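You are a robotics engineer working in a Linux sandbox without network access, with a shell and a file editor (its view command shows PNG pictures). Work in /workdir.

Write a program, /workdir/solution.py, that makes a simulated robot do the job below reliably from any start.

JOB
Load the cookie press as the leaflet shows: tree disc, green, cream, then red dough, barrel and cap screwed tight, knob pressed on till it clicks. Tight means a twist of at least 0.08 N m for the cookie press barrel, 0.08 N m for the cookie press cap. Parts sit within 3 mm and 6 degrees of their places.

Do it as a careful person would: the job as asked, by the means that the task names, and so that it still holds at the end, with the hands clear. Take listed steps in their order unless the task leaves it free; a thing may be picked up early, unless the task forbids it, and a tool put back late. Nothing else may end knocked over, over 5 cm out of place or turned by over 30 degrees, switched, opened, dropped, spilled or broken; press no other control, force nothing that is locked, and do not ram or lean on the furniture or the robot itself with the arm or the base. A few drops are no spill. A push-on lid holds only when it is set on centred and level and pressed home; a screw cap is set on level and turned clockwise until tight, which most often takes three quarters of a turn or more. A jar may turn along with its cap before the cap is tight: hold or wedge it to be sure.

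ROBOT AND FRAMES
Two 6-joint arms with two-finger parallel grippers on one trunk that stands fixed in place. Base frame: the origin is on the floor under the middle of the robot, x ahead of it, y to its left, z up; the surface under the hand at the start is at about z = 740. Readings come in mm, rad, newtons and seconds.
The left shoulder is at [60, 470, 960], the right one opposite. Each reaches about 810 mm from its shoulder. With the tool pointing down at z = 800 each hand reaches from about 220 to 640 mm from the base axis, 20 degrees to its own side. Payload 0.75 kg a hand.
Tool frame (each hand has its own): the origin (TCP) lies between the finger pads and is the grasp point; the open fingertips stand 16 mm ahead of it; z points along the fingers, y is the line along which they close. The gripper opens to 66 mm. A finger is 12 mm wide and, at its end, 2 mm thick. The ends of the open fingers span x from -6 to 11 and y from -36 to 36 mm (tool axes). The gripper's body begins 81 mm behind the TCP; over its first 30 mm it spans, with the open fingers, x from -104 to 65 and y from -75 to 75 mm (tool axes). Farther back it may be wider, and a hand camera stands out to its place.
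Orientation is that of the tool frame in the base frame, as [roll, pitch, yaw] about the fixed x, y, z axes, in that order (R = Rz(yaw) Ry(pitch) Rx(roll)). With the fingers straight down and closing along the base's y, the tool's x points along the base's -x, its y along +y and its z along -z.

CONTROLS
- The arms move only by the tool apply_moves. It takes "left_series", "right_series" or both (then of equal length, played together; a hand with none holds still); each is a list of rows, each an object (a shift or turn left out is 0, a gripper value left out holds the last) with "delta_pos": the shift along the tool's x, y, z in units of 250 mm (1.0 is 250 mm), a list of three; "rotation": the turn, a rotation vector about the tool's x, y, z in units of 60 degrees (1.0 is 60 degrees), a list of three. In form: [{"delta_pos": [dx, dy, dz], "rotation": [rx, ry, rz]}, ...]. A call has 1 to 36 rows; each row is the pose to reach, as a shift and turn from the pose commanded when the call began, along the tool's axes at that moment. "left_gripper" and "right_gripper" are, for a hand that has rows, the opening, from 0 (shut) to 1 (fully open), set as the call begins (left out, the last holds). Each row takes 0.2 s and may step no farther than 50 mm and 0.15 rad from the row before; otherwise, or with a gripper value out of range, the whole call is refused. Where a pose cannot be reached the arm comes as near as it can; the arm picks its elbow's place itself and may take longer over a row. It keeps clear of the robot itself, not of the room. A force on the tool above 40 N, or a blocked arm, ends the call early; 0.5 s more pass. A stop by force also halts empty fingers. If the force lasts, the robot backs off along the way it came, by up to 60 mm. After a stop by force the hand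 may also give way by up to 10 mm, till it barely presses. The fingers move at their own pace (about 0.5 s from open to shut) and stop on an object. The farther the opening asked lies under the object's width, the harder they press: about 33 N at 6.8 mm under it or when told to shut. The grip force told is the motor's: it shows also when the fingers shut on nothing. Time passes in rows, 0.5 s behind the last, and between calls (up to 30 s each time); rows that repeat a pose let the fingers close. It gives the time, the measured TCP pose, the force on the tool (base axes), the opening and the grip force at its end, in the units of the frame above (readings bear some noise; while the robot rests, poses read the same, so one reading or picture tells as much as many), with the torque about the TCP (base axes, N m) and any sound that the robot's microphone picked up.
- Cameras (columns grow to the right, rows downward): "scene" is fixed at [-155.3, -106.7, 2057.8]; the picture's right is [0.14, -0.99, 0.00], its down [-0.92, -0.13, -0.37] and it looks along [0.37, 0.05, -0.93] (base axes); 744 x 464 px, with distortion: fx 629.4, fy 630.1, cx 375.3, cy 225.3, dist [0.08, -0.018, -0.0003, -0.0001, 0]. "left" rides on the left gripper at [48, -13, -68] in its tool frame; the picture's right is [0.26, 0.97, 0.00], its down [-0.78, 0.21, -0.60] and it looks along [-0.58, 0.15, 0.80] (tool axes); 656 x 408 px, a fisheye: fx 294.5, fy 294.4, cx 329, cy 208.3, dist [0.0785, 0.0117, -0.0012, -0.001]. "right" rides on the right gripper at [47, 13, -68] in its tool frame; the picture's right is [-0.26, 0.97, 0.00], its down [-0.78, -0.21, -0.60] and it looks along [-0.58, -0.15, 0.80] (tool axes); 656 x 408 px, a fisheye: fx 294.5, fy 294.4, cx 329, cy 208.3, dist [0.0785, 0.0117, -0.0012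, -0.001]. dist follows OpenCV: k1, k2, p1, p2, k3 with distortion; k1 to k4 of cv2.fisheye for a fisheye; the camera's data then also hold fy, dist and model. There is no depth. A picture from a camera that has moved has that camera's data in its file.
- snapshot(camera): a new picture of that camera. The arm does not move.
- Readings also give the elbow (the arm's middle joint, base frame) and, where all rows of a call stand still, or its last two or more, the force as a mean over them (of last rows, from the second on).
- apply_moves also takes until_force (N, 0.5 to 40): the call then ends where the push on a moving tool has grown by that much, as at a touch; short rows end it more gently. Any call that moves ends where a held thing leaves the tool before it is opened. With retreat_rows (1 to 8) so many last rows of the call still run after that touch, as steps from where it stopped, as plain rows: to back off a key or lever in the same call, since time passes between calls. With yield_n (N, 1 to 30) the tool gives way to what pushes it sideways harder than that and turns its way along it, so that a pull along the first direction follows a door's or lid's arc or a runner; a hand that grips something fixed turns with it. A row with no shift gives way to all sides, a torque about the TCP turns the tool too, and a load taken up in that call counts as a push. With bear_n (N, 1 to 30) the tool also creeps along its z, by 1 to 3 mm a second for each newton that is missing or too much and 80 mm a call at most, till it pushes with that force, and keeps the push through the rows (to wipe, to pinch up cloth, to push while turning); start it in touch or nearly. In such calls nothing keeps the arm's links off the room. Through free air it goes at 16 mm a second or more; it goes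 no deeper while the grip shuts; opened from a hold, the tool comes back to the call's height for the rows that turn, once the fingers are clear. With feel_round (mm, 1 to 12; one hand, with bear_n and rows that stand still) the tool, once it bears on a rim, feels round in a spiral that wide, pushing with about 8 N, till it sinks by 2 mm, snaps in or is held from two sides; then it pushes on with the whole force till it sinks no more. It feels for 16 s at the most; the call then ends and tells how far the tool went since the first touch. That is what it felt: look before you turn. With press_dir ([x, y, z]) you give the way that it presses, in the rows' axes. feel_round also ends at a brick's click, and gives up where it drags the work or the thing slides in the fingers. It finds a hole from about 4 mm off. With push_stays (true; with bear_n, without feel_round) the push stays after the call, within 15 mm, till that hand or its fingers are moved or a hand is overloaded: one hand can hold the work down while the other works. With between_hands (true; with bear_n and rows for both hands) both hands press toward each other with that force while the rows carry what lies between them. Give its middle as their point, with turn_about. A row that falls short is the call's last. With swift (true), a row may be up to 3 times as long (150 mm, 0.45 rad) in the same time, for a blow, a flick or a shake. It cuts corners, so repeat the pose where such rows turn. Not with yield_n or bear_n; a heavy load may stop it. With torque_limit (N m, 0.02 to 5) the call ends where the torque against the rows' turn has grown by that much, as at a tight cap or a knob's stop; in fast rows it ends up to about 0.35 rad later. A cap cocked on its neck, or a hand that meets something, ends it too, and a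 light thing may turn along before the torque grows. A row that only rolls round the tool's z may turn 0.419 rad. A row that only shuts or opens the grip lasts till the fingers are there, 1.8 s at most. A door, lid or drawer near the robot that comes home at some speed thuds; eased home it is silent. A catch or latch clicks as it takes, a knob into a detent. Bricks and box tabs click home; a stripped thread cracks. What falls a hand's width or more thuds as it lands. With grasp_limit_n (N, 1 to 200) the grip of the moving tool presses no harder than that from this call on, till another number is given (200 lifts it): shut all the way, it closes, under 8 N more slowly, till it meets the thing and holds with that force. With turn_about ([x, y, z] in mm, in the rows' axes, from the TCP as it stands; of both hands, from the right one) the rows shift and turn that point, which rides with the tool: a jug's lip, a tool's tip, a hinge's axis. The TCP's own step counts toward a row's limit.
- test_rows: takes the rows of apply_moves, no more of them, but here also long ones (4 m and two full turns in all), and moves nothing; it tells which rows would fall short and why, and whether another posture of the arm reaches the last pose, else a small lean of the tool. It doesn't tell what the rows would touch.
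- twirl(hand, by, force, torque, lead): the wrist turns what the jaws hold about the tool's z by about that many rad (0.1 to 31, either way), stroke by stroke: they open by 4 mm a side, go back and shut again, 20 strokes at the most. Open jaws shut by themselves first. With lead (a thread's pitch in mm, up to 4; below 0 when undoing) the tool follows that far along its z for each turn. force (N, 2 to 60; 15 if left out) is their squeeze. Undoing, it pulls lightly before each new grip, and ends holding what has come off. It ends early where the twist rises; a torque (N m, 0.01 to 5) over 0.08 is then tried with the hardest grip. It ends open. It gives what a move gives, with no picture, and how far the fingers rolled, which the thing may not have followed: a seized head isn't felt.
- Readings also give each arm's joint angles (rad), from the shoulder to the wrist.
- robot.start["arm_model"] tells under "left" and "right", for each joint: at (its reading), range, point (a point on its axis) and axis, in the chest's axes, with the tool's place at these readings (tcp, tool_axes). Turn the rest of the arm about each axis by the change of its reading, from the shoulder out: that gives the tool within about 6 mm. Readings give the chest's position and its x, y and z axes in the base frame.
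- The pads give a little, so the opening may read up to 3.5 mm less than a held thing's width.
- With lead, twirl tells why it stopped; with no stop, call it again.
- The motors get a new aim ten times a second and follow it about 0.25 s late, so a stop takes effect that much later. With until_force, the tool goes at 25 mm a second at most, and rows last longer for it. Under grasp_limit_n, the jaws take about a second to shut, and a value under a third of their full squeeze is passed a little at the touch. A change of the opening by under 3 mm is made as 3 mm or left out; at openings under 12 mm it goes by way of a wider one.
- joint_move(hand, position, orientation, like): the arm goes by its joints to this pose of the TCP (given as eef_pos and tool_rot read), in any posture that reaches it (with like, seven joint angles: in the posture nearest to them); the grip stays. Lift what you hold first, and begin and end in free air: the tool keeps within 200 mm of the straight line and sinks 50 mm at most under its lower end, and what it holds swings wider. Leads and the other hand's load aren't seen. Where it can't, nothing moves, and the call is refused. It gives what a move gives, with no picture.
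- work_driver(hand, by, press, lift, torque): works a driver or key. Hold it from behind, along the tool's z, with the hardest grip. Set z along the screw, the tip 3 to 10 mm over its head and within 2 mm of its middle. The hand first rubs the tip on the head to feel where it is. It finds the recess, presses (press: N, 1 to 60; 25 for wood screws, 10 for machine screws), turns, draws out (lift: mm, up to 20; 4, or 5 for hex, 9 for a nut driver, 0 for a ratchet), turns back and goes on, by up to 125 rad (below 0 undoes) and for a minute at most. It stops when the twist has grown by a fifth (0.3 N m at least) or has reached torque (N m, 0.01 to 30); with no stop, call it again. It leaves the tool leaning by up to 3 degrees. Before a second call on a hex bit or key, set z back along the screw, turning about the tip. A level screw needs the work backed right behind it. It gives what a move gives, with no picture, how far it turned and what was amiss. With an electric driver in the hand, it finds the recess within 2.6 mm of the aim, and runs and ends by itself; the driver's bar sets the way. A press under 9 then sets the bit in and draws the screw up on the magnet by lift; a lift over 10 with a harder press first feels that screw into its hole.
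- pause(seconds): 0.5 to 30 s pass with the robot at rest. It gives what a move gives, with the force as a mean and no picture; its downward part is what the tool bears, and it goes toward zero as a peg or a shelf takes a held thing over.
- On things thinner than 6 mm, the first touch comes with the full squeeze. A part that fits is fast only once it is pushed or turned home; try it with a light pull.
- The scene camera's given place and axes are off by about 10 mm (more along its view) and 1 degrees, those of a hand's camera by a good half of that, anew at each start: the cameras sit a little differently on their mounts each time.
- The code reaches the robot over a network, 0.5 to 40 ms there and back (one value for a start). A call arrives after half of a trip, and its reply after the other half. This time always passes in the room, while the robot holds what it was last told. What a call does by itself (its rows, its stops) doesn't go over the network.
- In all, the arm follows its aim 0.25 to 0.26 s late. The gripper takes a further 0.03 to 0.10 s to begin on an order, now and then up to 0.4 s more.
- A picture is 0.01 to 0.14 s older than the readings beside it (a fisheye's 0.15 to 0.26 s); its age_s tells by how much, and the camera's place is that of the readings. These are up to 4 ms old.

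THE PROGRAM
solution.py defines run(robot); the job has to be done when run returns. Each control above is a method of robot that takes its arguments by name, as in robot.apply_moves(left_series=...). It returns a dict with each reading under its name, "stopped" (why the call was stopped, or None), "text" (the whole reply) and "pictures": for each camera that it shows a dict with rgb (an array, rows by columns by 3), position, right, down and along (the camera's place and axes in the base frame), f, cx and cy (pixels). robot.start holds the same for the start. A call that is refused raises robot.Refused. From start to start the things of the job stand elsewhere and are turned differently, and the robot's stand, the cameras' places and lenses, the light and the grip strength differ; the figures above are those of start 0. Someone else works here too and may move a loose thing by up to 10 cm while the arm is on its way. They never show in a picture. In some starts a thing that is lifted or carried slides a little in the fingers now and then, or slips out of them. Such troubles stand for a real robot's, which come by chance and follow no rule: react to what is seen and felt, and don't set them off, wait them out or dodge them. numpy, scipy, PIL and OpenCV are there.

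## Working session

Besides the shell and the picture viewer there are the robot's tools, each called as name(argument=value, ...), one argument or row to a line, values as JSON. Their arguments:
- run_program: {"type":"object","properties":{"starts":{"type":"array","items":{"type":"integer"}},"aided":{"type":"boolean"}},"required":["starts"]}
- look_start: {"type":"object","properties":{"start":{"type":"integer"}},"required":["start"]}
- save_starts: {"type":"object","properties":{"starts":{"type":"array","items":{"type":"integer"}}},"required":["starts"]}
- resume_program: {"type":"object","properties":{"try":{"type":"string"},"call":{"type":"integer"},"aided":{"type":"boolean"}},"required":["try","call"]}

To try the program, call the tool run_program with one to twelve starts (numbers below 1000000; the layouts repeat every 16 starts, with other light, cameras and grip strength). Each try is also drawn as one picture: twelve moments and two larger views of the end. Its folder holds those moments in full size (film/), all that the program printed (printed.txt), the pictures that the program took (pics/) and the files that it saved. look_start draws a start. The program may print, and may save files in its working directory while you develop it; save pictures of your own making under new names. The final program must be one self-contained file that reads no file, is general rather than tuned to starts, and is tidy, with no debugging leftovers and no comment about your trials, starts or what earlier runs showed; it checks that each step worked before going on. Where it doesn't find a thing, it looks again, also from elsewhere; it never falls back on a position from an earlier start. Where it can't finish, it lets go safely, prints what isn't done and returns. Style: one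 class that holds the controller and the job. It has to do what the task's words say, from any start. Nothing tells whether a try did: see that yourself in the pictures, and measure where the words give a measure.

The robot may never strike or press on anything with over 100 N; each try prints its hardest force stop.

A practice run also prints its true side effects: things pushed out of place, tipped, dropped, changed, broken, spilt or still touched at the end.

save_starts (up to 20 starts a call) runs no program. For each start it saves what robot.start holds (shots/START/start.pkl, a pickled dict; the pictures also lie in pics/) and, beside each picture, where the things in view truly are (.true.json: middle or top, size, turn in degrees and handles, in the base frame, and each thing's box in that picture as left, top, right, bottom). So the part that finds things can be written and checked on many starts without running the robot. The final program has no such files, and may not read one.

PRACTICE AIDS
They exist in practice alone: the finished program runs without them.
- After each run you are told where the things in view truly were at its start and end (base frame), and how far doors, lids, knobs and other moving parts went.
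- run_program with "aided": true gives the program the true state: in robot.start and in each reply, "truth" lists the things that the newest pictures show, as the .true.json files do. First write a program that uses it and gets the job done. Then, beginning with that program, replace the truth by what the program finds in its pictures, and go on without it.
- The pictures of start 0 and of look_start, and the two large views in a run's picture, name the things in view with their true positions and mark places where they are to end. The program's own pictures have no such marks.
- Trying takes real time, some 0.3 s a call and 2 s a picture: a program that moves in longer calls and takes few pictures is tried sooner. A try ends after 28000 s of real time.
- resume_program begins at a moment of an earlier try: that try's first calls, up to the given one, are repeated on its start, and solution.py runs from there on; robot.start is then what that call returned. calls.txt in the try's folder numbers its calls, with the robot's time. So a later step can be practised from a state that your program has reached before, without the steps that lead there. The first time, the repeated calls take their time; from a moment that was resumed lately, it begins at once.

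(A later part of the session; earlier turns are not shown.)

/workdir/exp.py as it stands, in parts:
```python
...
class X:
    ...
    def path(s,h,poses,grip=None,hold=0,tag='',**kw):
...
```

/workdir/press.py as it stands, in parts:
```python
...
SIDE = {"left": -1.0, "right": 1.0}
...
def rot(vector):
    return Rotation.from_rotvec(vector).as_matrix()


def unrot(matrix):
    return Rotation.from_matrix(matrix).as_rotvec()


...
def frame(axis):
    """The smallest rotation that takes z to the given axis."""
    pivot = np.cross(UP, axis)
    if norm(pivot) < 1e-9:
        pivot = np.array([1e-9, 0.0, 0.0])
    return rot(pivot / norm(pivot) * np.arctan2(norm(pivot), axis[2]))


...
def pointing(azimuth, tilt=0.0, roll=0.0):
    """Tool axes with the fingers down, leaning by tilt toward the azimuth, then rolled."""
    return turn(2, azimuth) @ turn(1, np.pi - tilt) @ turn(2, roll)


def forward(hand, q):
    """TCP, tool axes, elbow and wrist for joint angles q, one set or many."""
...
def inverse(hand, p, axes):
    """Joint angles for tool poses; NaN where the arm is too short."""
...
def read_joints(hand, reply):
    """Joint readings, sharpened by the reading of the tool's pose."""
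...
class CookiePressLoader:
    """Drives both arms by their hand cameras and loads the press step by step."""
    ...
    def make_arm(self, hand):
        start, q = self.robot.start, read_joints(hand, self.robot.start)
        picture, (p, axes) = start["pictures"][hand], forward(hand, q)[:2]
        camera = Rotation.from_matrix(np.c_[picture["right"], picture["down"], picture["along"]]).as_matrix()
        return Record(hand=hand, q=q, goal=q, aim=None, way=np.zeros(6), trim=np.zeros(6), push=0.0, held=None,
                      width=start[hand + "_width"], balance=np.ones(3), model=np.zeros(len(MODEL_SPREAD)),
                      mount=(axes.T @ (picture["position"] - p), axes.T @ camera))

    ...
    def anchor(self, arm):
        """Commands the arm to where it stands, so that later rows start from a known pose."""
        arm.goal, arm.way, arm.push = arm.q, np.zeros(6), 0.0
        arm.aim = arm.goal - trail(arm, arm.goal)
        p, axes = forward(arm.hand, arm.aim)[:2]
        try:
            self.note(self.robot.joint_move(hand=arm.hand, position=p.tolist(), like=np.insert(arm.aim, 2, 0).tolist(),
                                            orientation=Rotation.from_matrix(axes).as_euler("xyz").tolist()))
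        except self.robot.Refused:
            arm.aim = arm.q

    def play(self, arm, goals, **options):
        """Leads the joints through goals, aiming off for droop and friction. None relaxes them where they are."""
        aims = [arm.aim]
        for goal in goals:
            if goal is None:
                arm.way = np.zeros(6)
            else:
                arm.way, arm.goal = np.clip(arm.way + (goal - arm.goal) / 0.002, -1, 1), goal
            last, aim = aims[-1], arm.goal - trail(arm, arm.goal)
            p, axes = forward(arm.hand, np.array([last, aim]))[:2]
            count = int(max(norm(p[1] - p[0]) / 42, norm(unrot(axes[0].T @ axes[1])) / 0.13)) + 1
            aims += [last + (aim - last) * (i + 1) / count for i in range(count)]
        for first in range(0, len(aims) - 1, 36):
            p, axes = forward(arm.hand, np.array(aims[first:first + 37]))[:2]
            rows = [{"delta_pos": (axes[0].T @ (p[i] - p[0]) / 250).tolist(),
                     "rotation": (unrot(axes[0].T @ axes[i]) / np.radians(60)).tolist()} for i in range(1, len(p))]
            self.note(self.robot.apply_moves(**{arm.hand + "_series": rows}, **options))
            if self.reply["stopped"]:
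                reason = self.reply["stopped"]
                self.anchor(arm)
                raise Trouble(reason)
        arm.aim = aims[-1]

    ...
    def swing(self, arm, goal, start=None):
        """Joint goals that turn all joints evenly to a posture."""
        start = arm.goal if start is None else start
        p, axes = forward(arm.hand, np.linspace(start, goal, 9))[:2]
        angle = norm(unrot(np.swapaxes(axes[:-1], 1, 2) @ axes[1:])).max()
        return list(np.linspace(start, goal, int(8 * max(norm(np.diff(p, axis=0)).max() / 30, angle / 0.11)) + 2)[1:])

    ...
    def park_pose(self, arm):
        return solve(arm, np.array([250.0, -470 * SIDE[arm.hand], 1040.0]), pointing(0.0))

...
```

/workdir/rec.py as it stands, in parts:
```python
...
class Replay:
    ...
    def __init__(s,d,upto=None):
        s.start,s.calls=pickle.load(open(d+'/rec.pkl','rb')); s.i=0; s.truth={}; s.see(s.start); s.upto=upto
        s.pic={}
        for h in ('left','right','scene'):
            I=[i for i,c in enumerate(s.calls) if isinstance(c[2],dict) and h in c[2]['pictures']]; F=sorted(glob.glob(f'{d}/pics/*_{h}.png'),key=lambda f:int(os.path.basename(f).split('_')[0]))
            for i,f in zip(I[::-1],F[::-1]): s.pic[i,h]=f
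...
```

run_program(
  starts=[16,19],
  aided=true,
)

```text
start 16: the program ran to its end; ended at 375 s after 190 calls; force stops 0; side effects: press barrel is still touched; picture: runs/038_start16/film.png
truly, at the start (base frame, mm): cookie press foot middle [456.0, 66.0, 764.0], turned 44.0 degrees; tree disc middle [284.0, 237.0, 761.0], turned -50.0 degrees; chilled green dough middle [286.0, -287.0, 764.0], turned 69.0 degrees; chilled cream dough middle [223.0, -379.0, 764.0], turned 76.0 degrees; chilled red dough middle [367.0, -135.0, 764.0], turned -33.0 degrees; cookie press plunger middle [502.0, -222.0, 800.0], turned -163.0 degrees; cookie press barrel middle [499.0, 208.0, 772.0], turned 123.0 degrees; cookie press cap middle [447.0, -356.0, 763.0], turned 107.0 degrees; cookie press knob middle [405.0, 321.0, 764.0], turned -21.0 degrees; flower disc middle [285.0, 152.0, 761.0], turned -50.0 degrees; blue work board middle [356.0, -7.0, 750.0], turned -90.0 degrees; star disc middle [283.0, 322.0, 761.0], turned -50.0 degrees; cookie press leaflet middle [685.0, 18.0, 873.0], turned -89.0 degrees
truly, at the end (base frame, mm): cookie press foot middle [236.0, 51.0, 764.0], turned -67.0 degrees; tree disc middle [236.0, 52.0, 762.0], turned -174.0 degrees; chilled green dough middle [286.0, -287.0, 764.0], turned 69.0 degrees; chilled cream dough middle [223.0, -379.0, 764.0], turned 76.0 degrees; chilled red dough middle [367.0, -135.0, 764.0], turned -33.0 degrees; cookie press plunger middle [502.0, -222.0, 800.0], turned -163.0 degrees; cookie press barrel middle [243.0, 42.0, 841.0], turned 59.0 degrees; cookie press cap middle [447.0, -356.0, 763.0], turned 107.0 degrees; cookie press knob middle [405.0, 321.0,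 764.0], turned -21.0 degrees; flower disc middle [285.0, 152.0, 761.0], turned -50.0 degrees; blue work board middle [356.0, -7.0, 750.0], turned -90.0 degrees; star disc middle [283.0, 322.0, 761.0], turned -50.0 degrees; cookie press leaflet middle [685.0, 18.0, 873.0], turned -89.0 degrees
EXC Trouble("the barrel doesn't go in") ['disc']

start 19: the program ran to its end; ended at 830 s after 471 calls; force stops 0; side effects: none; picture: runs/038_start19/film.png
truly, at the start (base frame, mm): cookie press foot middle [359.0, 119.0, 764.0], turned 10.0 degrees; tree disc middle [385.0, 345.0, 761.0], turned -50.0 degrees; chilled green dough middle [550.0, -268.0, 764.0], turned -81.0 degrees; chilled cream dough middle [439.0, -207.0, 764.0], turned 99.0 degrees; chilled red dough middle [419.0, -46.0, 764.0], turned -64.0 degrees; cookie press plunger middle [573.0, 20.0, 800.0], turned -17.0 degrees; cookie press barrel middle [599.0, 142.0, 772.0], turned -145.0 degrees; cookie press cap middle [575.0, -50.0, 763.0], turned -90.0 degrees; cookie press knob middle [556.0, 465.0, 764.0], turned 106.0 degrees; flower disc middle [385.0, 260.0, 761.0], turned -50.0 degrees; star disc middle [385.0, 430.0, 761.0], turned -50.0 degrees; blue work board middle [455.0, 100.0, 750.0], turned -90.0 degrees; cookie press leaflet middle [772.0, 114.0, 873.0], turned -90.0 degrees
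truly, at the end (base frame, mm): cookie press foot middle [337.0, -191.0, 764.0], turned -126.0 degrees; tree disc middle [336.0, -192.0, 762.0], turned 122.0 degrees; chilled green dough middle [337.0, -191.0, 778.0], turned -155.0 degrees; chilled cream dough middle [336.0, -190.0, 806.0], turned 105.0 degrees; chilled red dough middle [337.0, -192.0, 834.0], turned 105.0 degrees; cookie press plunger middle [337.0, -192.0, 898.0], turned -20.0 degrees; cookie press barrel middle [337.0, -191.0, 827.0], turned -50.0 degrees; cookie press cap middle [337.0, -191.0, 890.0], turned -42.0 degrees; cookie press knob middle [337.0, -192.0, 950.0], turned 62.0 degrees; star disc middle [385.0, 430.0, 761.0], turned -50.0 degrees; flower disc middle [385.0, 260.0, 761.0], turned -50.0 degrees
done 830.0 real 841
```

```bash
cd /workdir; tail -n +13 runs/038_start16/log.txt | cut -c1-170 | head -150
```

```text
      barrel [453.3 169.2 773.3] t90.1 m0.45 real 103
  60  124.9  > fit_disc 
  60  124.9    = plan foot False -> hop(left g19 lean20 -> [239.2  49.6 750. ] t0.0) 
  60  124.9    > pick foot hop(left g19 lean20 -> [239.2  49.6 750. ] t0.0)
  62  138.4      = refit foot [v24] -> [459.9  62.9 749.6] t0.1 m0.66 
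  63  141.0         ease [-0.3  0.4  0.9] trim [ 0.2 -1.4  1.  -1.2  0.5  1.6]
  64  141.0      = refit foot [v25] 4.00 -> [460.1  63.1 750.4] t0.1 m0.58 
  65  143.4         ease [ 1.2 -0.9  1.3] trim [ 0.2 -1.4  1.  -1.2  0.5  1.6]
  67  145.2      = grip left 0 20  w 53.9 z 781.1
  69  147.2    > put left hop(left g19 lean20 -> [239.2  49.6 750. ] t0.0)
  71  154.1         ease [-0.   0.8 -1.9] trim [ 0.7  0.2  1.4 -3.5 -0.2  2.3]
  72  154.1         truth in hand [ 6.5  0.9 16.5] tilt 1 w 53.9
  72  154.1      = gauge left v26  [12.3  0.2 28.7] lean21.1 mid [ 7.2  0.2 15.7] m0.51
  73  156.5         ease [-0.1 -0.8  1.6] trim [ 0.7  0.2  1.4 -3.5 -0.2  2.3]
  76  159.4      = grip left 66  w 65.9 z 781.7
  77  160.8    > inspect left
  79  165.1         TRUTH foot [235.  53. 781.] -> [236.  51. 764.] tilt 0 (v27)
  79  165.1      = refit foot [v27] 14.00 -> [239.8  48.3 749.8] t0.1 m0.66 
  81  166.5      = refit foot [v27,v28] 1.00 -> [239.5  48.2 750.2] t0.2 m0.56 
  83  167.5      = refit foot [v27,v28,v29] 1.00 -> [239.7  48.4 750.3] t0.3 m0.48 
  83  167.5    = inspect  -> [v27,v28,v29] 
  83  167.5    = plan disc False -> hop(left g0 lean0 -> None) 
  83  167.5    > pick disc hop(left g0 lean0 -> None)
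  85  172.6      = refit disc [v30] -> [290.1 234.4 760.5] t0.0 m0.74 
  86  175.1         ease [ 4.2 -1.1 -1.3] trim [-3.9  6.9 -6.5 -0.3  2.  -7.4]
  87  175.1      = refit disc [v31] 4.00 -> [290.3 233.6 760.9] t0.0 m0.67 
  88  177.5         ease [ 2.5 -0.3 -0.2] trim [-3.9  6.9 -6.5 -0.3  2.  -7.4]
  90  180.5      = grip left 0 10  w 44.5 z 775.3
  92  182.7    > present left 33
  94  188.2         truth in hand [ 5.  -0.  14.9] tilt 0 w 44.5
  94  188.2      = gauge left v32  [ 6.4  0.1 13.8] lean-0.4 mid [ 6.4  0.1 12.3] m0.75
  94  188.2      = refit foot [v32] -> [239.8  48.3 750.2] t0.4 m0.61 
  95  190.6         ease [2.  0.4 0.5] trim [-6.   6.9 -7.5 -0.7  3.  -7.3]
  96  190.6         truth in hand [ 5.1  0.3 14.6] tilt 1 w 44.5
  96  190.6      = gauge left v33  [ 6.4  0.1 13.9] lean-0.5 mid [ 6.4  0.1 12.4] m0.80
  96  190.6    = present  -> [[239.7  48.4 783.3],.] 
  97  193.1       ease [ 1.3  0.8 -0. ] trim [ -7.8   6.9  -7.4  -0.2   3.3 -11.1]
  98  196.0       ease [ 1.3 -1.   0.7] trim [ -8.1   7.2  -9.4  -1.8   3.2 -11.2]
  99  198.9       ease [-0.1 -0.9 -0.3] trim [-7.8  7.6 -9.5 -1.2  1.2 -7.5]
 100  201.2       ease [-0.2  1.4 -0.3] trim [-8.   8.2 -9.9 -1.7  4.8 -9.2]
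 101  204.1       ease [-0.3  0.  -1.6] trim [-7.5  9.6 -9.3 -2.4  2.9 -9.4]
 102  206.4       ease [ 0.5 -0.2  1.2] trim [ -8.6   8.4  -9.5  -0.4   3.2 -12. ]
 103  208.7       ease [-0.1  0.7  1.3] trim [-8.6  6.2 -7.9 -1.1  3.7 -9.8]
 103  208.7    > finish_with left
 105  210.3      = grip left 66  w 65.5 z 799.0
 106  211.3    > inspect left
 108  213.6         TRUTH disc [238.  51. 795.] -> [236.  52. 762.] tilt 0 (v34)
 108  213.6      = refit foot [v34] 14.00 -> [239.4  48.2 749.8] t0.4 m0.74 
 110  215.0      = refit foot [v34,v35] 1.00 -> [239.5  48.2 749.9] t0.5 m0.69 
 112  216.0      = refit foot [v34,v35,v36] 1.00 -> [239.5  48.3 750. ] t0.5 m0.57 
 112  216.0    = inspect  -> [v34,v35,v36] 
 112  216.0    = inside disc [1,1,4,0.20] -> [239.3  49.  763.1] t2.7 m0.59 
 112  216.0  > fit_barrel 
 112  216.0    = plan barrel True -> hop(left g25 lean-50 -> [389.2  49.6 750. ] t0.0) 
 112  216.0    > pick barrel hop(left g25 lean-50 -> [389.2  49.6 750. ] t0.0)
 114  222.8      = refit barrel [v37] -> [555.8 237.8 773.2] t89.6 m0.56 
 115  225.4         ease [ 6.  -5.   1.9] trim [-11.2  10.8 -12.    3.2   2.6 -12. ]
 116  225.4      = refit barrel [v38] 4.00 -> [555.9 238.  773.2] t89.7 m0.57 
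 117  227.8         ease [ 5.9 -6.   3.4] trim [-11.2  10.8 -12.    3.2   2.6 -12. ]
 119  229.9      = grip left 0 200  w 45.6 z 786.6
 121  231.9    > put left hop(left g25 lean-50 -> [389.2  49.6 750. ] t0.0)
 123  239.2         ease [ 3.2 -3.1  0.6] trim [ -9.9  12.  -12.   -6.6   9.2   0.6]
 124  239.2         truth in hand [-9.3  1.8 25.7] tilt 176 w 45.6
 124  239.2      = gauge left v39  [-58.2   0.2  63.7] lean-50.9 mid [-9.7  0.1 24.2] m0.30
 125  241.6         ease [ 7.3 -4.8  4.5] trim [ -9.9  12.  -12.   -6.6   9.2   0.6]
 128  244.2      = grip left 66  w 65.6 z 844.5
 129  245.5    = plan barrel True -> hop(left g0 lean0 -> None) 
 129  245.5    > pick barrel hop(left g0 lean0 -> None)
 131  250.2         TRUTH barrel [387.  50. 831.] -> [395.  44. 813.] tilt 180 (v40)
 131  250.2      = refit barrel [v40] -> [396.8  41.3 749.2] t0.1 m0.63 
 132  252.8         ease [ 4.  -4.1  1. ] trim [-11.3  12.  -12.   -4.   12.   -7. ]
 133  252.8      = refit barrel [v41] 4.00 -> [396.4  41.4 749.6] t0.1 m0.52 
 134  255.2         ease [ 4.1 -5.3  2.8] trim [-11.3  12.  -12.   -4.   12.   -7. ]
 136  257.3      = grip left 0 200  w 44.5 z 873.5
 138  259.4    > present left 28
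 140  264.5         truth in hand [ 1.7  2.6 60.3] tilt 177 w 44.5
 140  264.5      = gauge left v42  [  5.8   0.1 119.9] lean0.3 mid [ 5.4 -0.  57.4] m0.27
 140  264.5      = refit foot [v42] -> [239.5  49.  749.5] t0.5 m0.65 
 141  266.9         ease [ 3.6 -1.9 -1.4] trim [-12.   12.  -12.   -2.3  12.  -12. ]
 142  266.9         truth in hand [ 2.1  2.4 60.4] tilt 177 w 44.5
 142  266.9      = gauge left v43  [  9.1   0.  121.3] lean2.0 mid [ 6.9 -0.2 58.8] m0.39
 142  266.9    = present  -> [[239.5  48.3 778. ],.] 
 142  266.9    > enter left [239.5  48.3 778. ] . 6
 143  269.3         ease [ 3.1 -1.4  1.4] trim [-12.   12.  -12.   -1.3  12.  -12. ]
 144  271.6         ease [ 4.4 -1.9  0.9] trim [-12.   12.  -12.   -0.4  11.6 -12. ]
 145  274.0         ease [ 4.  -2.3  0.7] trim [-12.   12.  -12.   -0.1  12.  -12. ]
 146  276.3         ease [ 4.5 -2.5  1.6] trim [-12.   12.  -12.    0.1  11.6 -12. ]
 147  278.6         ease [ 4.6 -2.1  1. ] trim [-12.   12.  -12.    0.2  12.  -12. ]
 148  280.9         ease [ 4.6 -2.3  0.9] trim [-12.   12.  -12.    0.2  11.7 -12. ]
 149  283.2         ease [ 4.5 -2.1  1.4] trim [-12.   12.  -12.    0.5  11.6 -12. ]
 150  284.8      = sink left 771.96 0.00 -> 7.39 
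 151  287.3         ease [ 4.5 -2.1  1. ] trim [-12.   12.  -12.    0.7   9.9 -12. ]
 152  289.6         ease [ 3.6 -1.1  0.9] trim [-12.   12.  -12.    0.5  10.9 -12. ]
 153  291.9         ease [ 4.1 -2.   0.1] trim [-12.   12.  -12.   -0.2  10.5 -12. ]
 154  294.3         ease [ 3.8 -1.  -0.2] trim [-12.   12.  -12.   -0.   11.5 -12. ]
 155  296.6         ease [ 4.4 -2.3  0.9] trim [-12.   12.  -12.    0.3  12.  -12. ]
 156  298.9         ease [ 3.9 -1.2  1.5] trim [-12.   12.  -12.    1.3  12.  -12. ]
 157  301.2         ease [ 4.4 -1.7  0.8] trim [-12.   12.  -12.    1.4  10.7 -12. ]
 158  302.8      = sink left 771.96 0.00 -> 7.40 
 159  305.3         ease [ 3.6 -1.2  1.9] trim [-12.   12.  -12.    0.5  12.  -12. ]
 160  307.6         ease [ 4.  -1.2 -0.3] trim [-12.   12.  -12.    0.9  11.  -12. ]
 161  309.9         ease [ 4.  -1.5  0.4] trim [-12.   12.  -12.   -0.2  11.  -12. ]
 162  312.2         ease [ 4.  -1.5  0.8] trim [-12.   12.  -12.    0.   10.4 -12. ]
 163  314.6         ease [ 3.2 -1.9  0.8] trim [-12.   12.  -12.    0.9  11.2 -12. ]
 164  317.2         ease [ 4.2 -1.6  1.1] trim [-12.   12.  -12.    0.2  12.  -12. ]
 165  319.6         ease [ 4.  -1.5  1.4] trim [-12.   12.  -12.    0.4  12.  -12. ]
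 166  321.1      = sink left 771.96 0.00 -> 7.01 
 167  323.6         ease [ 4.6 -2.2  0.7] trim [-12.   12.  -12.    0.6  11.8 -12. ]
 168  326.0         ease [ 4.2 -2.5  0.4] trim [-12.   12.  -12.   -0.1  11.7 -12. ]
 169  328.4         ease [ 4.1 -1.   1.3] trim [-12.   12.  -12.    0.2  12.  -12. ]
 170  330.7         ease [ 5.  -2.2  1.1] trim [-12.   12.  -12.    0.3  10.7 -12. ]
 171  333.0         ease [ 3.3 -1.3  0.9] trim [-12.   12.  -12.   -0.3  12.  -12. ]
 172  335.4         ease [ 4.6 -1.9  0.9] trim [-12.   12.  -12.   -0.9  12.  -12. ]
 173  337.7         ease [ 3.5 -1.9 -0.1] trim [-12.   12.  -12.   -0.6  11.1 -12. ]
 174  339.2      = sink left 771.96 0.00 -> 7.04 
 175  341.5         ease [ 3.9 -1.9 -0.7] trim [-12.   12.  -12.   -1.5  11.6 -12. ]
 176  343.8         ease [ 3.8 -1.6  0.6] trim [-12.   12.  -12.   -1.6  12.  -12. ]
 177  346.1         ease [ 3.8 -1.6  0.8] trim [-12.   12.  -12.   -1.5  12.  -12. ]
 178  348.5         ease [ 3.8 -2.4  0.3] trim [-12.   12.  -12.   -1.3  11.6 -12. ]
 179  350.8         ease [ 3.8 -2.1  0.5] trim [-12.   12.  -12.   -0.4  12.  -12. ]
 180  353.2         ease [ 4.4 -1.2  0.5] trim [-12.   12.  -12.   -0.2  12.  -12. ]
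 181  355.5         ease [ 4.6 -1.7  0.4] trim [-12.   12.  -12.   -0.1  12.  -12. ]
 182  357.1      = sink left 771.96 0.00 -> 7.18 
 183  359.6         ease [ 4.2 -1.8  1.3] trim [-12.   12.  -12.   -0.2  12.  -12. ]
 184  361.9         ease [ 4.6 -2.2  1.2] trim [-12.   12.  -12.   -0.6  11.7 -12. ]
 185  364.2         ease [ 4.7 -2.5  1.7] trim [-12.   12.  -12.    0.4  12.  -12. ]
 186  366.6         ease [ 4.1 -0.9 -0.1] trim [-12.   12.  -12.   -0.6  12.  -12. ]
 187  369.0         ease [ 4.3 -1.9  1.2] trim [-12.   12.  -12.   -1.3  12.  -12. ]
 188  371.3         ease [ 4.  -2.5  1.3] trim [-12.   12.  -12.   -0.9  12.  -12. ]
 189  373.6         ease [ 4.2 -2.6  0.7] trim [-12.   12.  -12.    0.1  12.  -12. ]
 190  375.1      = sink left 771.96 0.00 -> 7.21 
 190  375.1    ! enter left [239.5  48.3 778. ] . 6 Trouble("the barrel doesn't go in")
 190  375.1  ! fit_barrel  Trouble("the barrel doesn't go in")
 190  375.1  Traceback (most recent call last):
  File "/workdir/dev.py", line 82, in drive
    try: m.run(); print('done',m.reply['time_s'],'real %.0f'%(time.time()-m.t0))
         ~~~~~^^
  File "/workdir/press.py", line 1450, in run
    self.fit_barrel()
    ~~~~~~~~~~~~~~~^^
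  File "/workdir/dev.py", line 53, in g
    try: r=f(s,*a,**k)
           ~^^^^^^^^^^
  File "/workdir/press.py", line 1345, in fit_barrel
    self.enter(arm, mouth, axes, 6)
    ~~~~~~~~~~^^^^^^^^^^^^^^^^^^^^^
  File "/workdir/dev.py", line 53, in g
    try: r=f(s,*a,**k)
           ~^^^^^^^^^^
  File "/workdir/press.py", line 1293, in enter
```

```bash
cd /workdir; cat > /tmp/t8.py <<'E'
import pickle,numpy as np,sys
from press import *
np.set_printoptions(precision=1,suppress=True,linewidth=220)
st,calls=pickle.load(open(sys.argv[1]+'/rec.pkl','rb'))
cmd={}
for i,(n,kw,r) in enumerate(calls):
    if n=='joint_move': cmd[kw['hand']]=(np.array(kw['position']),Rotation.from_euler('xyz',kw['orientation']).as_matrix())
    if n=='apply_moves':
        for h in SIDE:
            if h+'_series' in kw:
                row=kw[h+'_series'][-1]; p,R=cmd[h]; cmd[h]=(p+R@np.array(row['delta_pos'])*250,R@rot(np.array(row['rotation'])*np.radians(60)))
                if int(sys.argv[2])<=i+1<=int(sys.argv[3]):
                    aim=inverse(h,*cmd[h]); q=read_joints(h,r); t=r['text']
                    print(i+1,h[0],len(kw[h+'_series']),'%.1f'%(r['time_s']-calls[i-1][2]['time_s']),cmd[h][0],np.round(q,2)[[0,3,4,5]],(q-aim)*1000,t[:t.find('time_s')][:150].strip())
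E
./py /tmp/t8.py runs/038_start16 60 120
```

```text
Traceback (most recent call last):
  File "/tmp/t8.py", line 14, in <module>
    print(i+1,h[0],len(kw[h+'_series']),'%.1f'%(r['time_s']-calls[i-1][2]['time_s']),cmd[h][0],np.round(q,2)[[0,3,4,5]],(q-aim)*1000,t[:t.find('time_s')][:150].strip())
                                                            ~~~~~~~~~~~~~^^^^^^^^^^
KeyError: 'time_s'
```

```bash
cd /workdir; tail -n +13 runs/038_start19/log.txt | cut -c13-150 | grep -v 'truth in hand' | sed 's/  */ /g; s/ trim.*//' | awk '/ease/{sub(/ ease/,""); printf "%s",$0; next}{printf "\n%s",$0}' | grep -v 'grip \|= plan\|= inspect\|= present\|> finish' | cut -c1-260
```

```text
 [633.8 90.2 773.1] t89.3 m0.40 real 98
 > fit_disc 
 > inspect left
 = refit foot [v23] 14.00 -> [355.4 119.7 750.3] t0.1 m0.65 
 = refit foot [v23,v24] 1.00 -> [355.2 119.7 750.3] t0.2 m0.65 
 = refit foot [v23,v24,v25] 1.00 -> [355.2 119.8 750.7] t0.4 m0.65 
 > pick disc hop(left g0 lean0 -> None)
 = refit disc [v26] -> [381.4 346.1 760.1] t0.0 m0.72  [-0.7 -0.2 -0.8]
 = refit disc [v27] 4.00 -> [381.3 345.8 760.2] t0.0 m0.64  [-0.2 0.7 -0.5]
 > present left 33
 = gauge left v28 [ 4.9 0.1 13.6] lean0.0 mid [ 4.9 0.1 12.1] m0.73
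 = refit foot [v28] -> [355.4 119.9 750.4] t0.4 m0.74  [ 1.1 0.2 -0.4]
 = gauge left v29 [ 5. 0. 13.4] lean0.4 mid [ 5. 0. 11.9] m0.75
 > inspect left
 TRUTH disc [360. 119. 795.] -> [359. 119. 762.] tilt 0 (v30)
 = refit foot [v30] 14.00 -> [355.3 119.8 750.2] t0.4 m0.76 
 = refit foot [v30,v31] 1.00 -> [355.1 119.7 750.1] t0.4 m0.72 
 = refit foot [v30,v31,v32] 1.00 -> [355.2 119.8 750.4] t0.5 m0.68 
 = inside disc [1,1,4,0.20] -> [354.9 119.5 763. ] t1.8 m0.61 
 > fit_barrel 
 > pick barrel hop(left g25 lean-50 -> [511.6 249.7 750. ] t0.0)
 = refit barrel [v33] -> [631.3 92.3 774.6] t89.0 m0.58  [-0.6 -0.1 1. ]
 = refit barrel [v34] 4.00 -> [631.2 92.2 775.7] t89.5 m0.56  [ 0.5 -1.4 2. ]
 > put left hop(left g25 lean-50 -> [511.6 249.7 750. ] t0.0) [-1.9 -0.8 -3.1]
 = gauge left v35 [-56.7 0.2 64.1] lean-50.1 mid [-8.8 -0. 24. ] m0.50 [-0. -2.8 3. ]
 > pick barrel hop(left g0 lean0 -> None)
 TRUTH barrel [514. 249. 828.] -> [514. 246. 812.] tilt 0 (v36)
 = refit barrel [v36] -> [509.2 246.2 750.2] t0.1 m0.61  [-1.4 -0.5 -0.3]
 = refit barrel [v37] 4.00 -> [510.1 245.7 749.8] t0.2 m0.54  [ 0.1 0.2 -1. ]
 > present left 28
 = gauge left v38 [ -0.5 0.5 121.7] lean-0.5 mid [ 0. 0.4 59.2] m0.46
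 = refit foot [v38] -> [355.1 119.4 750.2] t0.4 m0.73  [ 0. -0.6 -3.7]
 = gauge left v39 [ -0.1 0. 121.8] lean-0.3 mid [ 0.2 0.1 59.4] m0.48
 > enter left [355.2 119.8 778.4] . 6 [0.2 0.4 0. ] [-0.3 0.8 1.3] [ 0. -0.2 0.7]
 = sink left 772.42 0.00 -> 0.06 
 = bear left 6 z 769.0 F [2.4, -2.1, 11.0]
 > screw_down left
 = bear left 10 z 768.9 F [1.9, -2.1, 13.2]
 twist lag 6 z 767.9 w 44.6
 twist lag 4 z 767.1 w 44.6
 twist lag -1 z 766.6 w 44.6
 = bear left 10 z 767.1 F [2.8, -2.4, 17.1]
 twist lag 5 z 766.0 w 44.9
 twist lag -1 z 765.7 w 44.9
 twist lag 6 z 765.2 w 44.9
 twist lag 10 z 764.4 w 44.6
 twist lag 2 z 763.5 w 44.9
 twist lag 6 z 762.8 w 44.9
 = bear left 10 z 763.4 F [5.2, -5.6, 17.5]
 twist lag 5 z 762.4 w 44.2
 twist lag 5 z 762.4 w 44.2
 twist lag 2 z 761.8 w 44.2
 twist lag 10 z 760.5 w 44.2
 twist lag 7 z 759.7 w 44.2
 twist lag 31 z 759.2 w 44.2
 = screw_down -> True 
 > move_press 
 > pick foot hop(right g21 lean40 -> [ 331.6 -170.3 750. ] t0.0)
 TRUTH foot [359. 119. 764.] -> [358. 124. 764.] tilt 0 (v40)
 TRUTH disc [359. 119. 762.] -> [358. 123. 762.] tilt 0 (v40)
 TRUTH barrel [358. 118. 850.] -> [358. 124. 827.] tilt 0 (v40)
 = refit foot [v40] -> [356.3 127. 749.9] t0.5 m0.44  [ 0.2 -1.9 1.1]
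 = refit foot [v41] 4.00 -> [355.8 126.7 750.1] t0.7 m0.44  [0. 0.6 3.2]
 > put right hop(right g21 lean40 -> [ 331.6 -170.3 750. ] t0.0) [-1.1 0.6 -2.2]
 TRUTH disc [358. 123. 762.] -> [ 328. -172. 784.] tilt 1 (v42)
 TRUTH barrel [358. 124. 827.] -> [ 327. -170. 848.] tilt 1 (v42)
 = gauge right v42 [78.3 0.2 85.8] lean40.4 mid [33.3 0.2 32.8] m0.42 [1. 0.4 1.3]
 > inspect right
 TRUTH foot [ 328. -171. 785.] -> [ 333. -172. 764.] tilt 0 (v43)
 TRUTH disc [ 328. -172. 784.] -> [ 333. -172. 762.] tilt 0 (v43)
 TRUTH barrel [ 327. -170. 848.] -> [ 333. -172. 827.] tilt 0 (v43)
 = refit foot [v43] 14.00 -> [ 329.8 -173.5 750.4] t0.3 m0.51 
 = refit foot [v43,v44] 1.00 -> [ 330. -173.2 751.1] t0.5 m0.53 
 = refit foot [v43,v44,v45] 1.00 -> [ 330. -173. 751.1] t0.7 m0.53 
 > fit_dough green
 > pick green hop(right g0 lean0 -> None)
 = refit green [v46] -> [ 547.8 -270.2 750. ] t0.0 m0.73  [-0.4 -2.3 -1.1]
 = refit green [v47] 4.00 -> [ 547.8 -271. 750.2] t0.0 m0.71  [0.6 0.3 2. ]
 > present right 139.00
 = gauge right v48 [-0.2 0. 38.5] lean-0.0 mid [-0.1 0. 24.5] m0.34
 = refit foot [v48] -> [ 329.9 -173. 751.1] t0.7 m0.51  [ 0.3 -0.6 -0.3]
 = gauge right v49 [ 0.1 0.2 38.1] lean0.1 mid [ 0. 0.2 24.1] m0.37
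 > enter right [ 330. -173. 890.1] . 6 [0.6 1.2 0.1] [-0.2 -0.8 0. ] [1.2 0.3 0.2] [-0.4 -0.2 0.5] [ 0. -0.1 -0.7]
 = sink right 884.14 0.00 -> 0.21 
 HEARD heard: thud
 > inspect right
 TRUTH green [ 330. -173. 917.] -> [ 334. -173. 778.] tilt 0 (v50)
 = refit foot [v50] 14.00 -> [ 330.1 -173.2 750.9] t0.6 m0.61 
 = refit foot [v50,v51] 1.00 -> [ 330.3 -173.1 751.1] t0.3 m0.59 
 = refit foot [v50,v51,v52] 1.00 -> [ 330.4 -173. 750.9] t0.2 m0.59 
 = inside green [1.50,1.50,5,0.02] -> [ 331.2 -174.8 767.4] t0.4 m0.42 
 > fit_dough cream
 > pick cream hop(right g0 lean0 -> None)
 = refit cream [v53] -> [ 436.9 -208.2 749.8] t0.0 m0.74  [-0.3 -0. 1. ]
 = refit cream [v54] 4.00 -> [ 436.9 -208. 750.4] t0.0 m0.76  [0.2 0.6 0.7]
 > present right 139.00
 = gauge right v55 [ 0.1 0.1 36. ] lean1.1 mid [-0.2 0.1 22. ] m0.34
 = refit foot [v55] -> [ 329.6 -173.7 750.5] t0.3 m0.58  [ 0.2 -0. -2.8]
 = gauge right v56 [ 0.6 0.3 35.4] lean2.0 mid [ 0.1 0.3 21.4] m0.43
 > enter right [ 330.4 -173. 889.9] . 6 [0.2 1. 1.5] [-0.8 0. 1. ] [ 1.3 -0.1 0.3] [-0.2 -0.5 -0.4] [ 0.5 -0.4 0.6] [ 0.2 -0. 0.2]
 = sink right 883.92 0.00 -> 0.74 
 HEARD heard: thud
 > inspect right
 TRUTH cream [ 330. -173. 914.] -> [ 332. -173. 806.] tilt 0 (v57)
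 = refit foot [v57] 14.00 -> [ 330.2 -173.1 751.5] t0.2 m0.62 
 = refit foot [v57,v58] 1.00 -> [ 330.1 -173.1 751.1] t0.2 m0.62 
 = refit foot [v57,v58,v59] 1.00 -> [ 330.1 -173.1 750.8] t0.3 m0.62 
 = inside cream [1.50,1.50,5,0.02] -> [ 329.7 -173.7 791.9] t1.0 m0.35 
 > fit_dough red
 > pick red hop(right g0 lean0 -> None)
 = refit red [v60] -> [415.6 -46.9 750.8] t0.0 m0.75  [-0.8 1.2 2.5]
 = refit red [v61] 4.00 -> [416.2 -46.7 752.7] t0.0 m0.70  [ 0.9 -0.5 1. ]
 > present right 139.00
 = gauge right v62 [-2.4 0.1 36.5] lean-0.1 mid [-2.4 0.1 22.5] m0.32
 = refit foot [v62] -> [ 329.6 -173.1 750.3] t0.4 m0.53  [ 0. 0.2 -2. ]
 = gauge right v63 [-2.1 0.2 36.3] lean0.3 mid [-2.2 0.2 22.3] m0.36
 > enter right [ 330.1 -173.1 889.8] . 6 [ 0.4 -0.4 0.4] [ 0.9 -0.9 -1.3] [-0.8 -0.3 -0. ] [-1. 0.8 0.5] [ 0.8 -0. -0.3] [ 0.5 -0.2 0.6] [-0.4 0.5 0.6]
 = sink right 883.77 0.00 -> -1.74 
 > inspect right
 TRUTH red [ 329. -173. 915.] -> [ 333. -174. 834.] tilt 0 (v64)
 = refit foot [v64] 14.00 -> [ 329.6 -173.5 750.1] t0.4 m0.58 
 = refit foot [v64,v65] 1.00 -> [ 329.9 -173.3 749.8] t0.5 m0.60 
 = refit foot [v64,v65,v66] 1.00 -> [ 329.9 -173.2 749.6] t0.5 m0.60 
 = inside red [1.50,1.50,5,0.02] -> [ 330.7 -175.5 822.2] t1.6 m0.56 
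 > fit_plunger 
 > pick plunger hop(left g22 lean40 -> [331.6 -20.3 750. ] t0.0)
 = refit plunger [v67] -> [570.4 20.1 751.8] t0.0 m0.64  [-1.2 0.2 2.3]
 = refit plunger [v68] 4.00 -> [569. 21.2 753.2] t0.1 m0.61  [ 0.7 -2.5 4.7]
 > put left hop(left g22 lean40 -> [331.6 -20.3 750. ] t0.0) [-0.8 -0.9 -0.9]
 = gauge left v69 [37.2 0.3 44.2] lean39.6 mid [5.3 0.2 5.7] m0.57 [-0.5 -4.5 4.6]
 > pick plunger hop(right g0 lean0 -> None)
 TRUTH plunger [335. -22. 817.] -> [335. -26. 800.] tilt 0 (v70)
 = refit plunger [v70] -> [332.2 -27.6 750.8] t0.0 m0.69  [-0.9 -0.5 2.5]
 = refit plunger [v71] 4.00 -> [331.5 -27.3 752. ] t0.1 m0.60  [-0.6 -0.8 0.1]
 > present right 139.00
 = gauge right v72 [ 1.2 0.8 90.1] lean-1.0 mid [ 2.1 0.6 40.1] m0.74
 = refit foot [v72] -> [ 329.1 -173.7 749.7] t0.6 m0.53  [ 0.1 0.9 -3. ]
 = gauge right v73 [ 1.4 0.8 89.4] lean-1.1 mid [ 2.4 0.7 39.5] m0.74
 > enter right [ 329.9 -173.2 888.6] . 5 [ 0.2 0.6 -0.3] [ 0.4 -0.4 -0.7]
 = sink right 883.61 0.00 -> 1.75 
 > inspect right
 TRUTH plunger [ 331. -170. 945.] -> [ 332. -172. 898.] tilt 0 (v74)
 = refit foot [v74] 14.00 -> [ 328.9 -174.3 749.8] t0.7 m0.56 
 = refit foot [v74,v75] 1.00 -> [ 329.5 -173.8 750.2] t0.7 m0.59 
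 = refit foot [v74,v75,v76] 1.00 -> [ 329.6 -173.8 750.5] t0.8 m0.60 
 > fit_cap 
 = inside plunger [1,1,3,0.02] -> [ 330.3 -174.4 849.6] t0.8 m0.72 
 > pick cap hop(right g22 lean40 -> [ 451.6 -230.3 750. ] t0.0)
 = refit cap [v77] -> [571.4 -50.1 751.3] t0.1 m0.56  [1.9 2.5 6.5]
 = refit cap [v78] 4.00 -> [570.9 -51.4 752.3] t0.1 m0.54  [ 1.2 -0.8 3. ]
 > put right hop(right g22 lean40 -> [ 451.6 -230.3 750. ] t0.0) [ 0.9 0.2 -1.1]
 = gauge right v79 [13.1 0.2 19.9] lean41.2 mid [ 4.6 0.2 10.1] m0.53 [2.9 0.5 1.5]
 > pick cap hop(right g0 lean0 -> None)
 TRUTH cap [ 454. -227. 782.] -> [ 456. -226. 763.] tilt 0 (v80)
 = refit cap [v80] -> [ 453.6 -226.8 750.3] t0.0 m0.55  [-1.3 -0.5 -1.2]
 = refit cap [v81] 4.00 -> [ 453.4 -226.3 749.6] t0.1 m0.48  [-0.7 -0.9 -0.4]
 > present right 199.00 [ 331.6 -174.8 949.5]
 = gauge right v82 [-0.1 -0.1 19.4] lean1.5 mid [-0.4 -0.1 6.4] m0.46
 = refit foot [v82] -> [ 329.2 -173.9 750.6] t1.0 m0.52  [-0.7 0.3 -1.9]
 = gauge right v83 [-0.1 -0.1 19.5] lean1.6 mid [-0.5 -0.1 6.5] m0.45
 > enter right [ 331.6 -174.8 949.5] . 6 [-0.6 -0.1 -1.1] [-0.7 -0.8 -2.4] [-0.9 -0.7 -0.2] [ 0. -0.1 1.4]
 = sink right 943.55 15 -> 0.83 
 > enter right [ 328.1 -175.1 889.5] . 6 [-0.1 0. -0.1]
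 = sink right 883.53 0.00 -> 2.25 
 > screw_down right
 = bear right 10 z 884.7 F [3.0, 3.5, 12.8]
 twist lag 0 z 883.6 w 53.1
 twist lag 5 z 883.4 w 53.1
 twist lag -1 z 883.3 w 53.1
 = bear right 10 z 883.7 F [2.4, 2.9, 10.6]
 twist lag 2 z 882.7 w 53.5
 twist lag 6 z 882.0 w 52.5
 twist lag -1 z 882.0 w 52.1
 twist lag 2 z 881.7 w 52.1
 twist lag 2 z 880.4 w 52.1
 twist lag 6 z 879.8 w 52.1
 = bear right 10 z 880.6 F [2.8, 5.1, 16.8]
 twist lag 5 z 879.7 w 52.1
 twist lag 7 z 879.4 w 52.1
 twist lag 4 z 879.4 w 52.1
 twist lag 6 z 878.9 w 52.1
 twist lag 5 z 877.7 w 52.1
 twist lag 15 z 876.8 w 52.1
 = bear right 10 z 877.6 F [-3.1, -2.7, 13.8]
 twist lag 30 z 876.5 w 52.1
 = screw_down -> True 
 > inspect right
 TRUTH foot [ 333. -172. 764.] -> [ 337. -190. 764.] tilt 0 (v84)
 TRUTH disc [ 333. -173. 762.] -> [ 336. -191. 762.] tilt 0 (v84)
 TRUTH green [ 333. -173. 778.] -> [ 337. -190. 778.] tilt 0 (v84)
 TRUTH cream [ 331. -173. 806.] -> [ 336. -188. 806.] tilt 0 (v84)
 TRUTH red [ 333. -174. 834.] -> [ 337. -190. 834.] tilt 0 (v84)
 TRUTH plunger [ 332. -172. 898.] -> [ 337. -189. 898.] tilt 0 (v84)
 TRUTH barrel [ 333. -172. 827.] -> [ 337. -190. 827.] tilt 0 (v84)
 TRUTH cap [ 331. -172. 971.] -> [ 337. -190. 890.] tilt 0 (v84)
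 = refit foot [v84] 14.00 -> [ 333.5 -191.6 752. ] t0.5 m0.63 
 = refit foot [v84,v85] 1.00 -> [ 333.4 -191.6 752.6] t0.4 m0.71 
 = refit foot [v84,v85,v86] 1.00 -> [ 333.5 -191.7 752.3] t0.5 m0.69 
 > fit_knob 
 = inside plunger [1,1,3,0.02] -> [ 335.1 -190.9 849.5] t0.8 m0.57 
 > pick knob hop(left g20 lean20 -> [331.6 -20.3 750. ] t0.0)
 = refit knob [v87] -> [552.8 466.3 749.1] t0.0 m0.59  [ 0.8 -1.8 0.2]
 = refit knob [v88] 4.00 -> [552.2 467. 747.9] t0.0 m0.54  [ 2.3 -0.4 1.2]
 > put left hop(left g20 lean20 -> [331.6 -20.3 750. ] t0.0) [-0.3 0.2 1.9]
 = gauge left v89 [10.7 0.3 29.1] lean20.2 mid [ 5.7 0.3 15.5] m0.64 [-0.1 -0.5 1.6]
 > pick knob hop(right g0 lean0 -> None)
 TRUTH knob [335. -21. 786.] -> [335. -20. 764.] tilt 0 (v90)
 = refit knob [v90] -> [331.7 -20.3 750.7] t0.0 m0.78  [1.2 0.8 0.1]
 = refit knob [v91] 4.00 -> [332.7 -19.3 752.3] t0.0 m0.64  [-1.2 1.2 1. ]
 > present right 197.21 [ 336.4 -191.5 949.5]
 = gauge right v92 [ 2. -0.2 31.1] lean-0.7 mid [ 2.2 -0.2 16.6] m0.55
 = refit foot [v92] -> [ 333.9 -191.8 752.5] t0.4 m0.69  [-0.5 0.4 -1.1]
 = gauge right v93 [ 2.2 -0.3 31.1] lean-0.5 mid [ 2.3 -0.3 16.6] m0.51
 > enter right [ 336.4 -191.5 949.5] . 6 [ 0.9 -0.7 0.6] [-0.4 -0.8 -0.8] [-0.2 0.1 1. ]
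 = sink right 943.46 0.00 -> 1.71 
 = sink right 940.46 -> -0.89 
 > clamp_rod left [ 1.2 -0.7 3.9] [-0.5 0.3 1.1]
 = bear right 8 z 937.0 F [1.1, 2.1, 9.8]
 = bear right 12 z 936.0 F [3.4, 5.7, 16.4]
 HEARD heard: snap
 = bear right 16 z 935.5 F [-0.7, 2.2, 16.5]
 > unclamp_rod left
```

```bash
cd /workdir; sed -i "s/'%.1f'%(r\['time_s'\]-calls\[i-1\]\[2\]\['time_s'\]),//" /tmp/t8.py; ./py /tmp/t8.py runs/038_start16 60 120
```

```text
60 r 20 [ 247.7 -469.8 1042.4] [-0.   0.   1.6 -0. ] [-0.2 13.  -0.6 -1.  -3.5  2.3] 
61 l 23 [449.9  94.2 876.2] [ 0.7  0.2  0.9 -0.7] [ 2.   3.1 18.7 -4.8  1.3  4.7] 
63 l 10 [455.7  76.8 823.6] [ 0.7  0.2  0.8 -0.7] [ 0.3 16.6  8.9 -2.4  1.1  3.3] 
65 l 9 [460.9  64.7 790.5] [ 0.7  0.2  0.8 -0.7] [ 1.  19.5  0.9 -7.3  3.9  4.5] 
66 l 1 [460.9  64.7 790.5] [ 0.7  0.2  0.8 -0.7] [ 1.  19.5  0.9 -7.3  3.9  4.5] 
67 l 1 [460.9  64.7 790.5] [ 0.7  0.2  0.8 -0.7] [ 1.1 19.9  1.5  1.   2.5 -2.2] 
68 l 2 [460.9  64.7 790.5] [ 0.7  0.2  0.8 -0.7] [ 1.  19.4  2.6  1.4  2.  -3.8] 
69 l 3 [463.1  63.4 828.9] [ 0.7  0.2  0.8 -0.7] [ 0.6 41.1 12.3  3.  -0.4 -1.7] 
70 l 20 [236.   54.2 818. ] [ 1.   0.3  1.2 -2.3] [ 0.8  6.4  1.5 -5.4  2.   0.8] 
71 l 9 [238.9  51.8 809.5] [ 1.   0.3  1.2 -2.3] [ 1.2 17.   8.8 -5.8 -0.9  3.1] 
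73 l 9 [239.3  51.2 789.5] [ 1.   0.3  1.2 -2.3] [ 1.  12.7  6.9 -2.1  1.8 -2.2] 
74 l 2 [239.2  50.4 791.2] [ 1.   0.3  1.2 -2.3] [ 0.5 15.2  7.3 -3.   1.   2.3] 
75 l 1 [239.2  50.4 791.2] [ 1.   0.3  1.2 -2.3] [ 0.5 15.3  7.1 -3.1 -0.3  2.4] 
76 l 1 [239.2  50.4 791.2] [ 1.   0.3  1.2 -2.3] [ 0.7 15.3  7.  -3.4 -0.2  2. ] 
77 l 4 [259.9  49.8 845. ] [ 1.   0.3  1.3 -2.3] [ 2.2 34.2 13.7 -1.3 -3.5 -6.2] 
78 l 19 [239.1  40.3 860. ] [ 1.2 -0.   1.1 -0.5] [-3.4 31.2  2.8  0.2  0.  -8. ] 
80 l 4 [265.1  39.5 826.4] [ 1.1 -0.   1.1 -0.6] [ 0.4  5.4 14.  -1.1  5.6  2.2] 
82 l 4 [218.2  45.4 831.6] [ 1.2 -0.   1.  -0.5] [-20.6  37.8 -15.7  -6.1  10.9  -6.5] 
84 l 22 [290.  242.4 868.9] [ 0.8 -0.   0.9  0.7] [ -7.1  12.5 -13.4  -0.6   6.3  -8.6] 
86 l 10 [292.8 237.7 815.3] [ 0.8 -0.   0.8  0.7] [ -8.5  23.3  -7.3   2.9   4.2 -17.1] 
88 l 9 [290.9 237.3 780.4] [ 0.8 -0.   0.6  0.7] [-11.   20.2  -5.1   7.1   1.4 -17.4] 
89 l 1 [290.9 237.3 780.4] [ 0.8 -0.   0.6  0.7] [-11.1  20.1  -5.2   7.1   1.4 -17.4] 
90 l 1 [290.9 237.3 780.4] [ 0.8 -0.   0.6  0.7] [-11.2  20.   -5.4   7.3   1.1 -17.4] 
91 l 2 [290.9 237.3 780.4] [ 0.8 -0.   0.6  0.7] [-11.1  19.9  -5.4   6.6   1.2 -17.3] 
92 l 3 [293.7 234.7 815.5] [ 0.8 -0.   0.7  0.7] [-11.3  31.4   2.    4.7  -2.1 -13.4] 
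93 l 25 [226.4  38.  836.1] [ 1.2 -0.   1.1 -1. ] [-8.6  8.3 -4.8 -4.3  4.4 -2.7] 
95 l 9 [236.   46.4 819.1] [ 1.2 -0.   1.  -1. ] [-8.  22.3 -1.6 -1.1  4.  -7.2] 
97 l 9 [235.   46.  806.9] [ 1.2 -0.   1.  -1. ] [ -9.6  22.1  -0.2   0.4   3.6 -14.9] 
98 l 9 [234.3  45.6 806.9] [ 1.2 -0.   1.  -1. ] [ -8.3  22.9  -4.4  -3.5   3.1 -11.2] 
99 l 9 [233.7  46.1 806.6] [ 1.2 -0.   1.  -1. ] [-7.5 23.4 -2.7 -0.6 -0.9 -3.9] 
100 l 9 [233.7  46.5 806.7] [ 1.2 -0.   1.  -1. ] [ -8.1  24.1  -3.3  -2.3   8.5 -10.9] 
101 l 9 [233.8  45.8 806.9] [ 1.2 -0.   1.  -1. ] [-7.  26.3 -1.6 -3.1  0.9 -9.5] 
102 l 9 [234.   45.8 807.7] [ 1.2 -0.   1.  -1. ] [ -9.8  22.6  -2.7   1.6   3.6 -16.5] 
103 l 9 [233.7  45.9 807.1] [ 1.2 -0.   1.  -1. ] [-8.5 19.3  0.6 -1.8  4.3 -7.5] 
104 l 1 [233.8  45.6 806.5] [ 1.2 -0.   1.  -1. ] [-8.6 17.   2.  -2.5  4.7 -5.3] 
105 l 1 [233.8  45.6 806.5] [ 1.2 -0.   1.  -1. ] [-9.1 17.2 -0.1 -2.4  6.6 -5. ] 
106 l 2 [234.8  42.9 838.4] [ 1.2 -0.   1.1 -1. ] [-10.4  37.6   3.6  -1.2   1.5  -3. ] 
107 l 9 [237.5  37.1 865. ] [ 1.2 -0.   1.1 -0.5] [-6.2 35.6 -0.2 -1.4  6.6 -9.5] 
109 l 4 [259.4  38.6 826.8] [ 1.1 -0.   1.1 -0.6] [-6.7 10.8  1.7 -0.6 11.3 -6.5] 
111 l 4 [213.1  45.3 831.7] [ 1.2 -0.   1.  -0.5] [-30.6  41.7 -22.5  -4.1   9.5 -17.2] 
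113 l 27 [434.5 160.2 863.4] [ 0.9 -0.8  1.1  1.9] [-13.8  25.6 -33.1   8.    5.8 -27.4] 
115 l 10 [464.4 179.5 824.3] [ 0.9 -0.9  1.   1.9] [-13.8  32.4 -30.1   7.4   1.5 -27.8] 
117 l 9 [483.8 191.  798.6] [ 0.8 -0.9  1.   1.9] [-12.6  36.  -36.    9.    5.5 -28. ] 
118 l 1 [483.8 191.  798.6] [ 0.8 -0.9  1.   1.9] [-12.6  36.  -36.    9.    5.5 -28. ] 
119 l 1 [483.8 191.  798.6] [ 0.8 -0.9  1.   1.9] [-13.1  36.1 -37.3  12.1   6.  -33.1] 
120 l 2 [483.8 191.  798.6] [ 0.8 -0.9  1.   1.9] [-13.4  36.1 -37.3  12.6   5.6 -33.3] 
```

```bash
cd /workdir; cat > /tmp/t9.py <<'E'
import pickle
st,calls=pickle.load(open('runs/038_start16/rec.pkl','rb'))
print(calls[81][2]['text']); print(calls[81][2].keys())
E
./py /tmp/t9.py
cat > solution.py <<'E'
import sys; sys.path.insert(0,'/workdir')
from press import *
def run(robot):
    m=CookiePressLoader(robot); out=open('probe.txt','w')
    for arm in m.arms: m.anchor(arm); m.play(arm,m.swing(arm,m.park_pose(arm)))
    for arm in m.arms:
      p0,R0=forward(arm.hand,arm.aim)[:2]; s=-SIDE[arm.hand]
      for y in (0,140,280):
        for z in (760,830,900,1000):
          for roll in (0,1.57,-1.57,2.9):
            if arm.hand=='right' and (y!=140 or z>800): continue
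            rows=[]; X=np.arange(300,120,-10.)
            for x in X:
                p=np.array([x,y*s,z]); R=pointing(0,0,roll)
                rows.append(dict(delta_pos=(R0.T@(p-p0)/250).tolist(),rotation=(unrot(R0.T@R)/np.radians(60)).tolist()))
            try: r=robot.test_rows(**{arm.hand+'_series':rows})['text']
            except Exception as e: r=repr(e)
            print(arm.hand,y,z,roll,r[:420].replace('\n',' '),file=out,flush=True)
E
```

```text
time_s: 167.5
left_eef_pos: [227.3, 50.7, 818.5]
left_tool_rot: [-3.134, -0.039, 1.433]
left_wrist_force: [5.8, -11.7, -2.6]
left_wrist_torque: [0.27, 0.23, 0.05]
left_width: 65.5
left_grip_force: 0.0
left_joint angles: [1.197, 0.555, 0.0, 1.6, -0.016, 1.023, -0.503]
left_elbow: [135.9, 275.9, 1184.1]
left hand out of reach, approached as far as the arm can: row 2 (row 2: the arm would meet the robot's body; short by 4.0 mm and 0.0 rad)
right_eef_pos: [246.9, -469.7, 1038.9]
right_tool_rot: [3.136, -0.006, 3.14]
right_wrist_force: [1.9, -0.1, 0.2]
right_wrist_torque: [-0.04, -0.05, -0.03]
right_width: 66.0
right_grip_force: 0.1
right_joint angles: [-0.003, -0.571, 0.0, 2.161, 0.005, 1.557, -0.002]
right_elbow: [-52.2, -470.0, 1245.2]
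left joints allow a turn about the tool's z of: [2.443, -3.491]
chest position: [0.0, -0.1, 959.8]
chest axes: [[1.0, 0.0, 0.0], [0.0, 1.0, 0.0], [0.0, 0.0, 1.0]]
dict_keys(['stopped', 'text', 'time_s', 'left_eef_pos', 'left_tool_rot', 'left_wrist_force', 'left_wrist_torque', 'left_width', 'left_grip_force', 'left_joint angles', 'left_elbow', 'left hand out of reach, approached as far as the arm can', 'right_eef_pos', 'right_tool_rot', 'right_wrist_force', 'right_wrist_torque', 'right_width', 'right_grip_force', 'right_joint angles', 'right_elbow', "left joints allow a turn about the tool's z of", 'chest position', 'chest axes', 'truth', 'pictures'])
```

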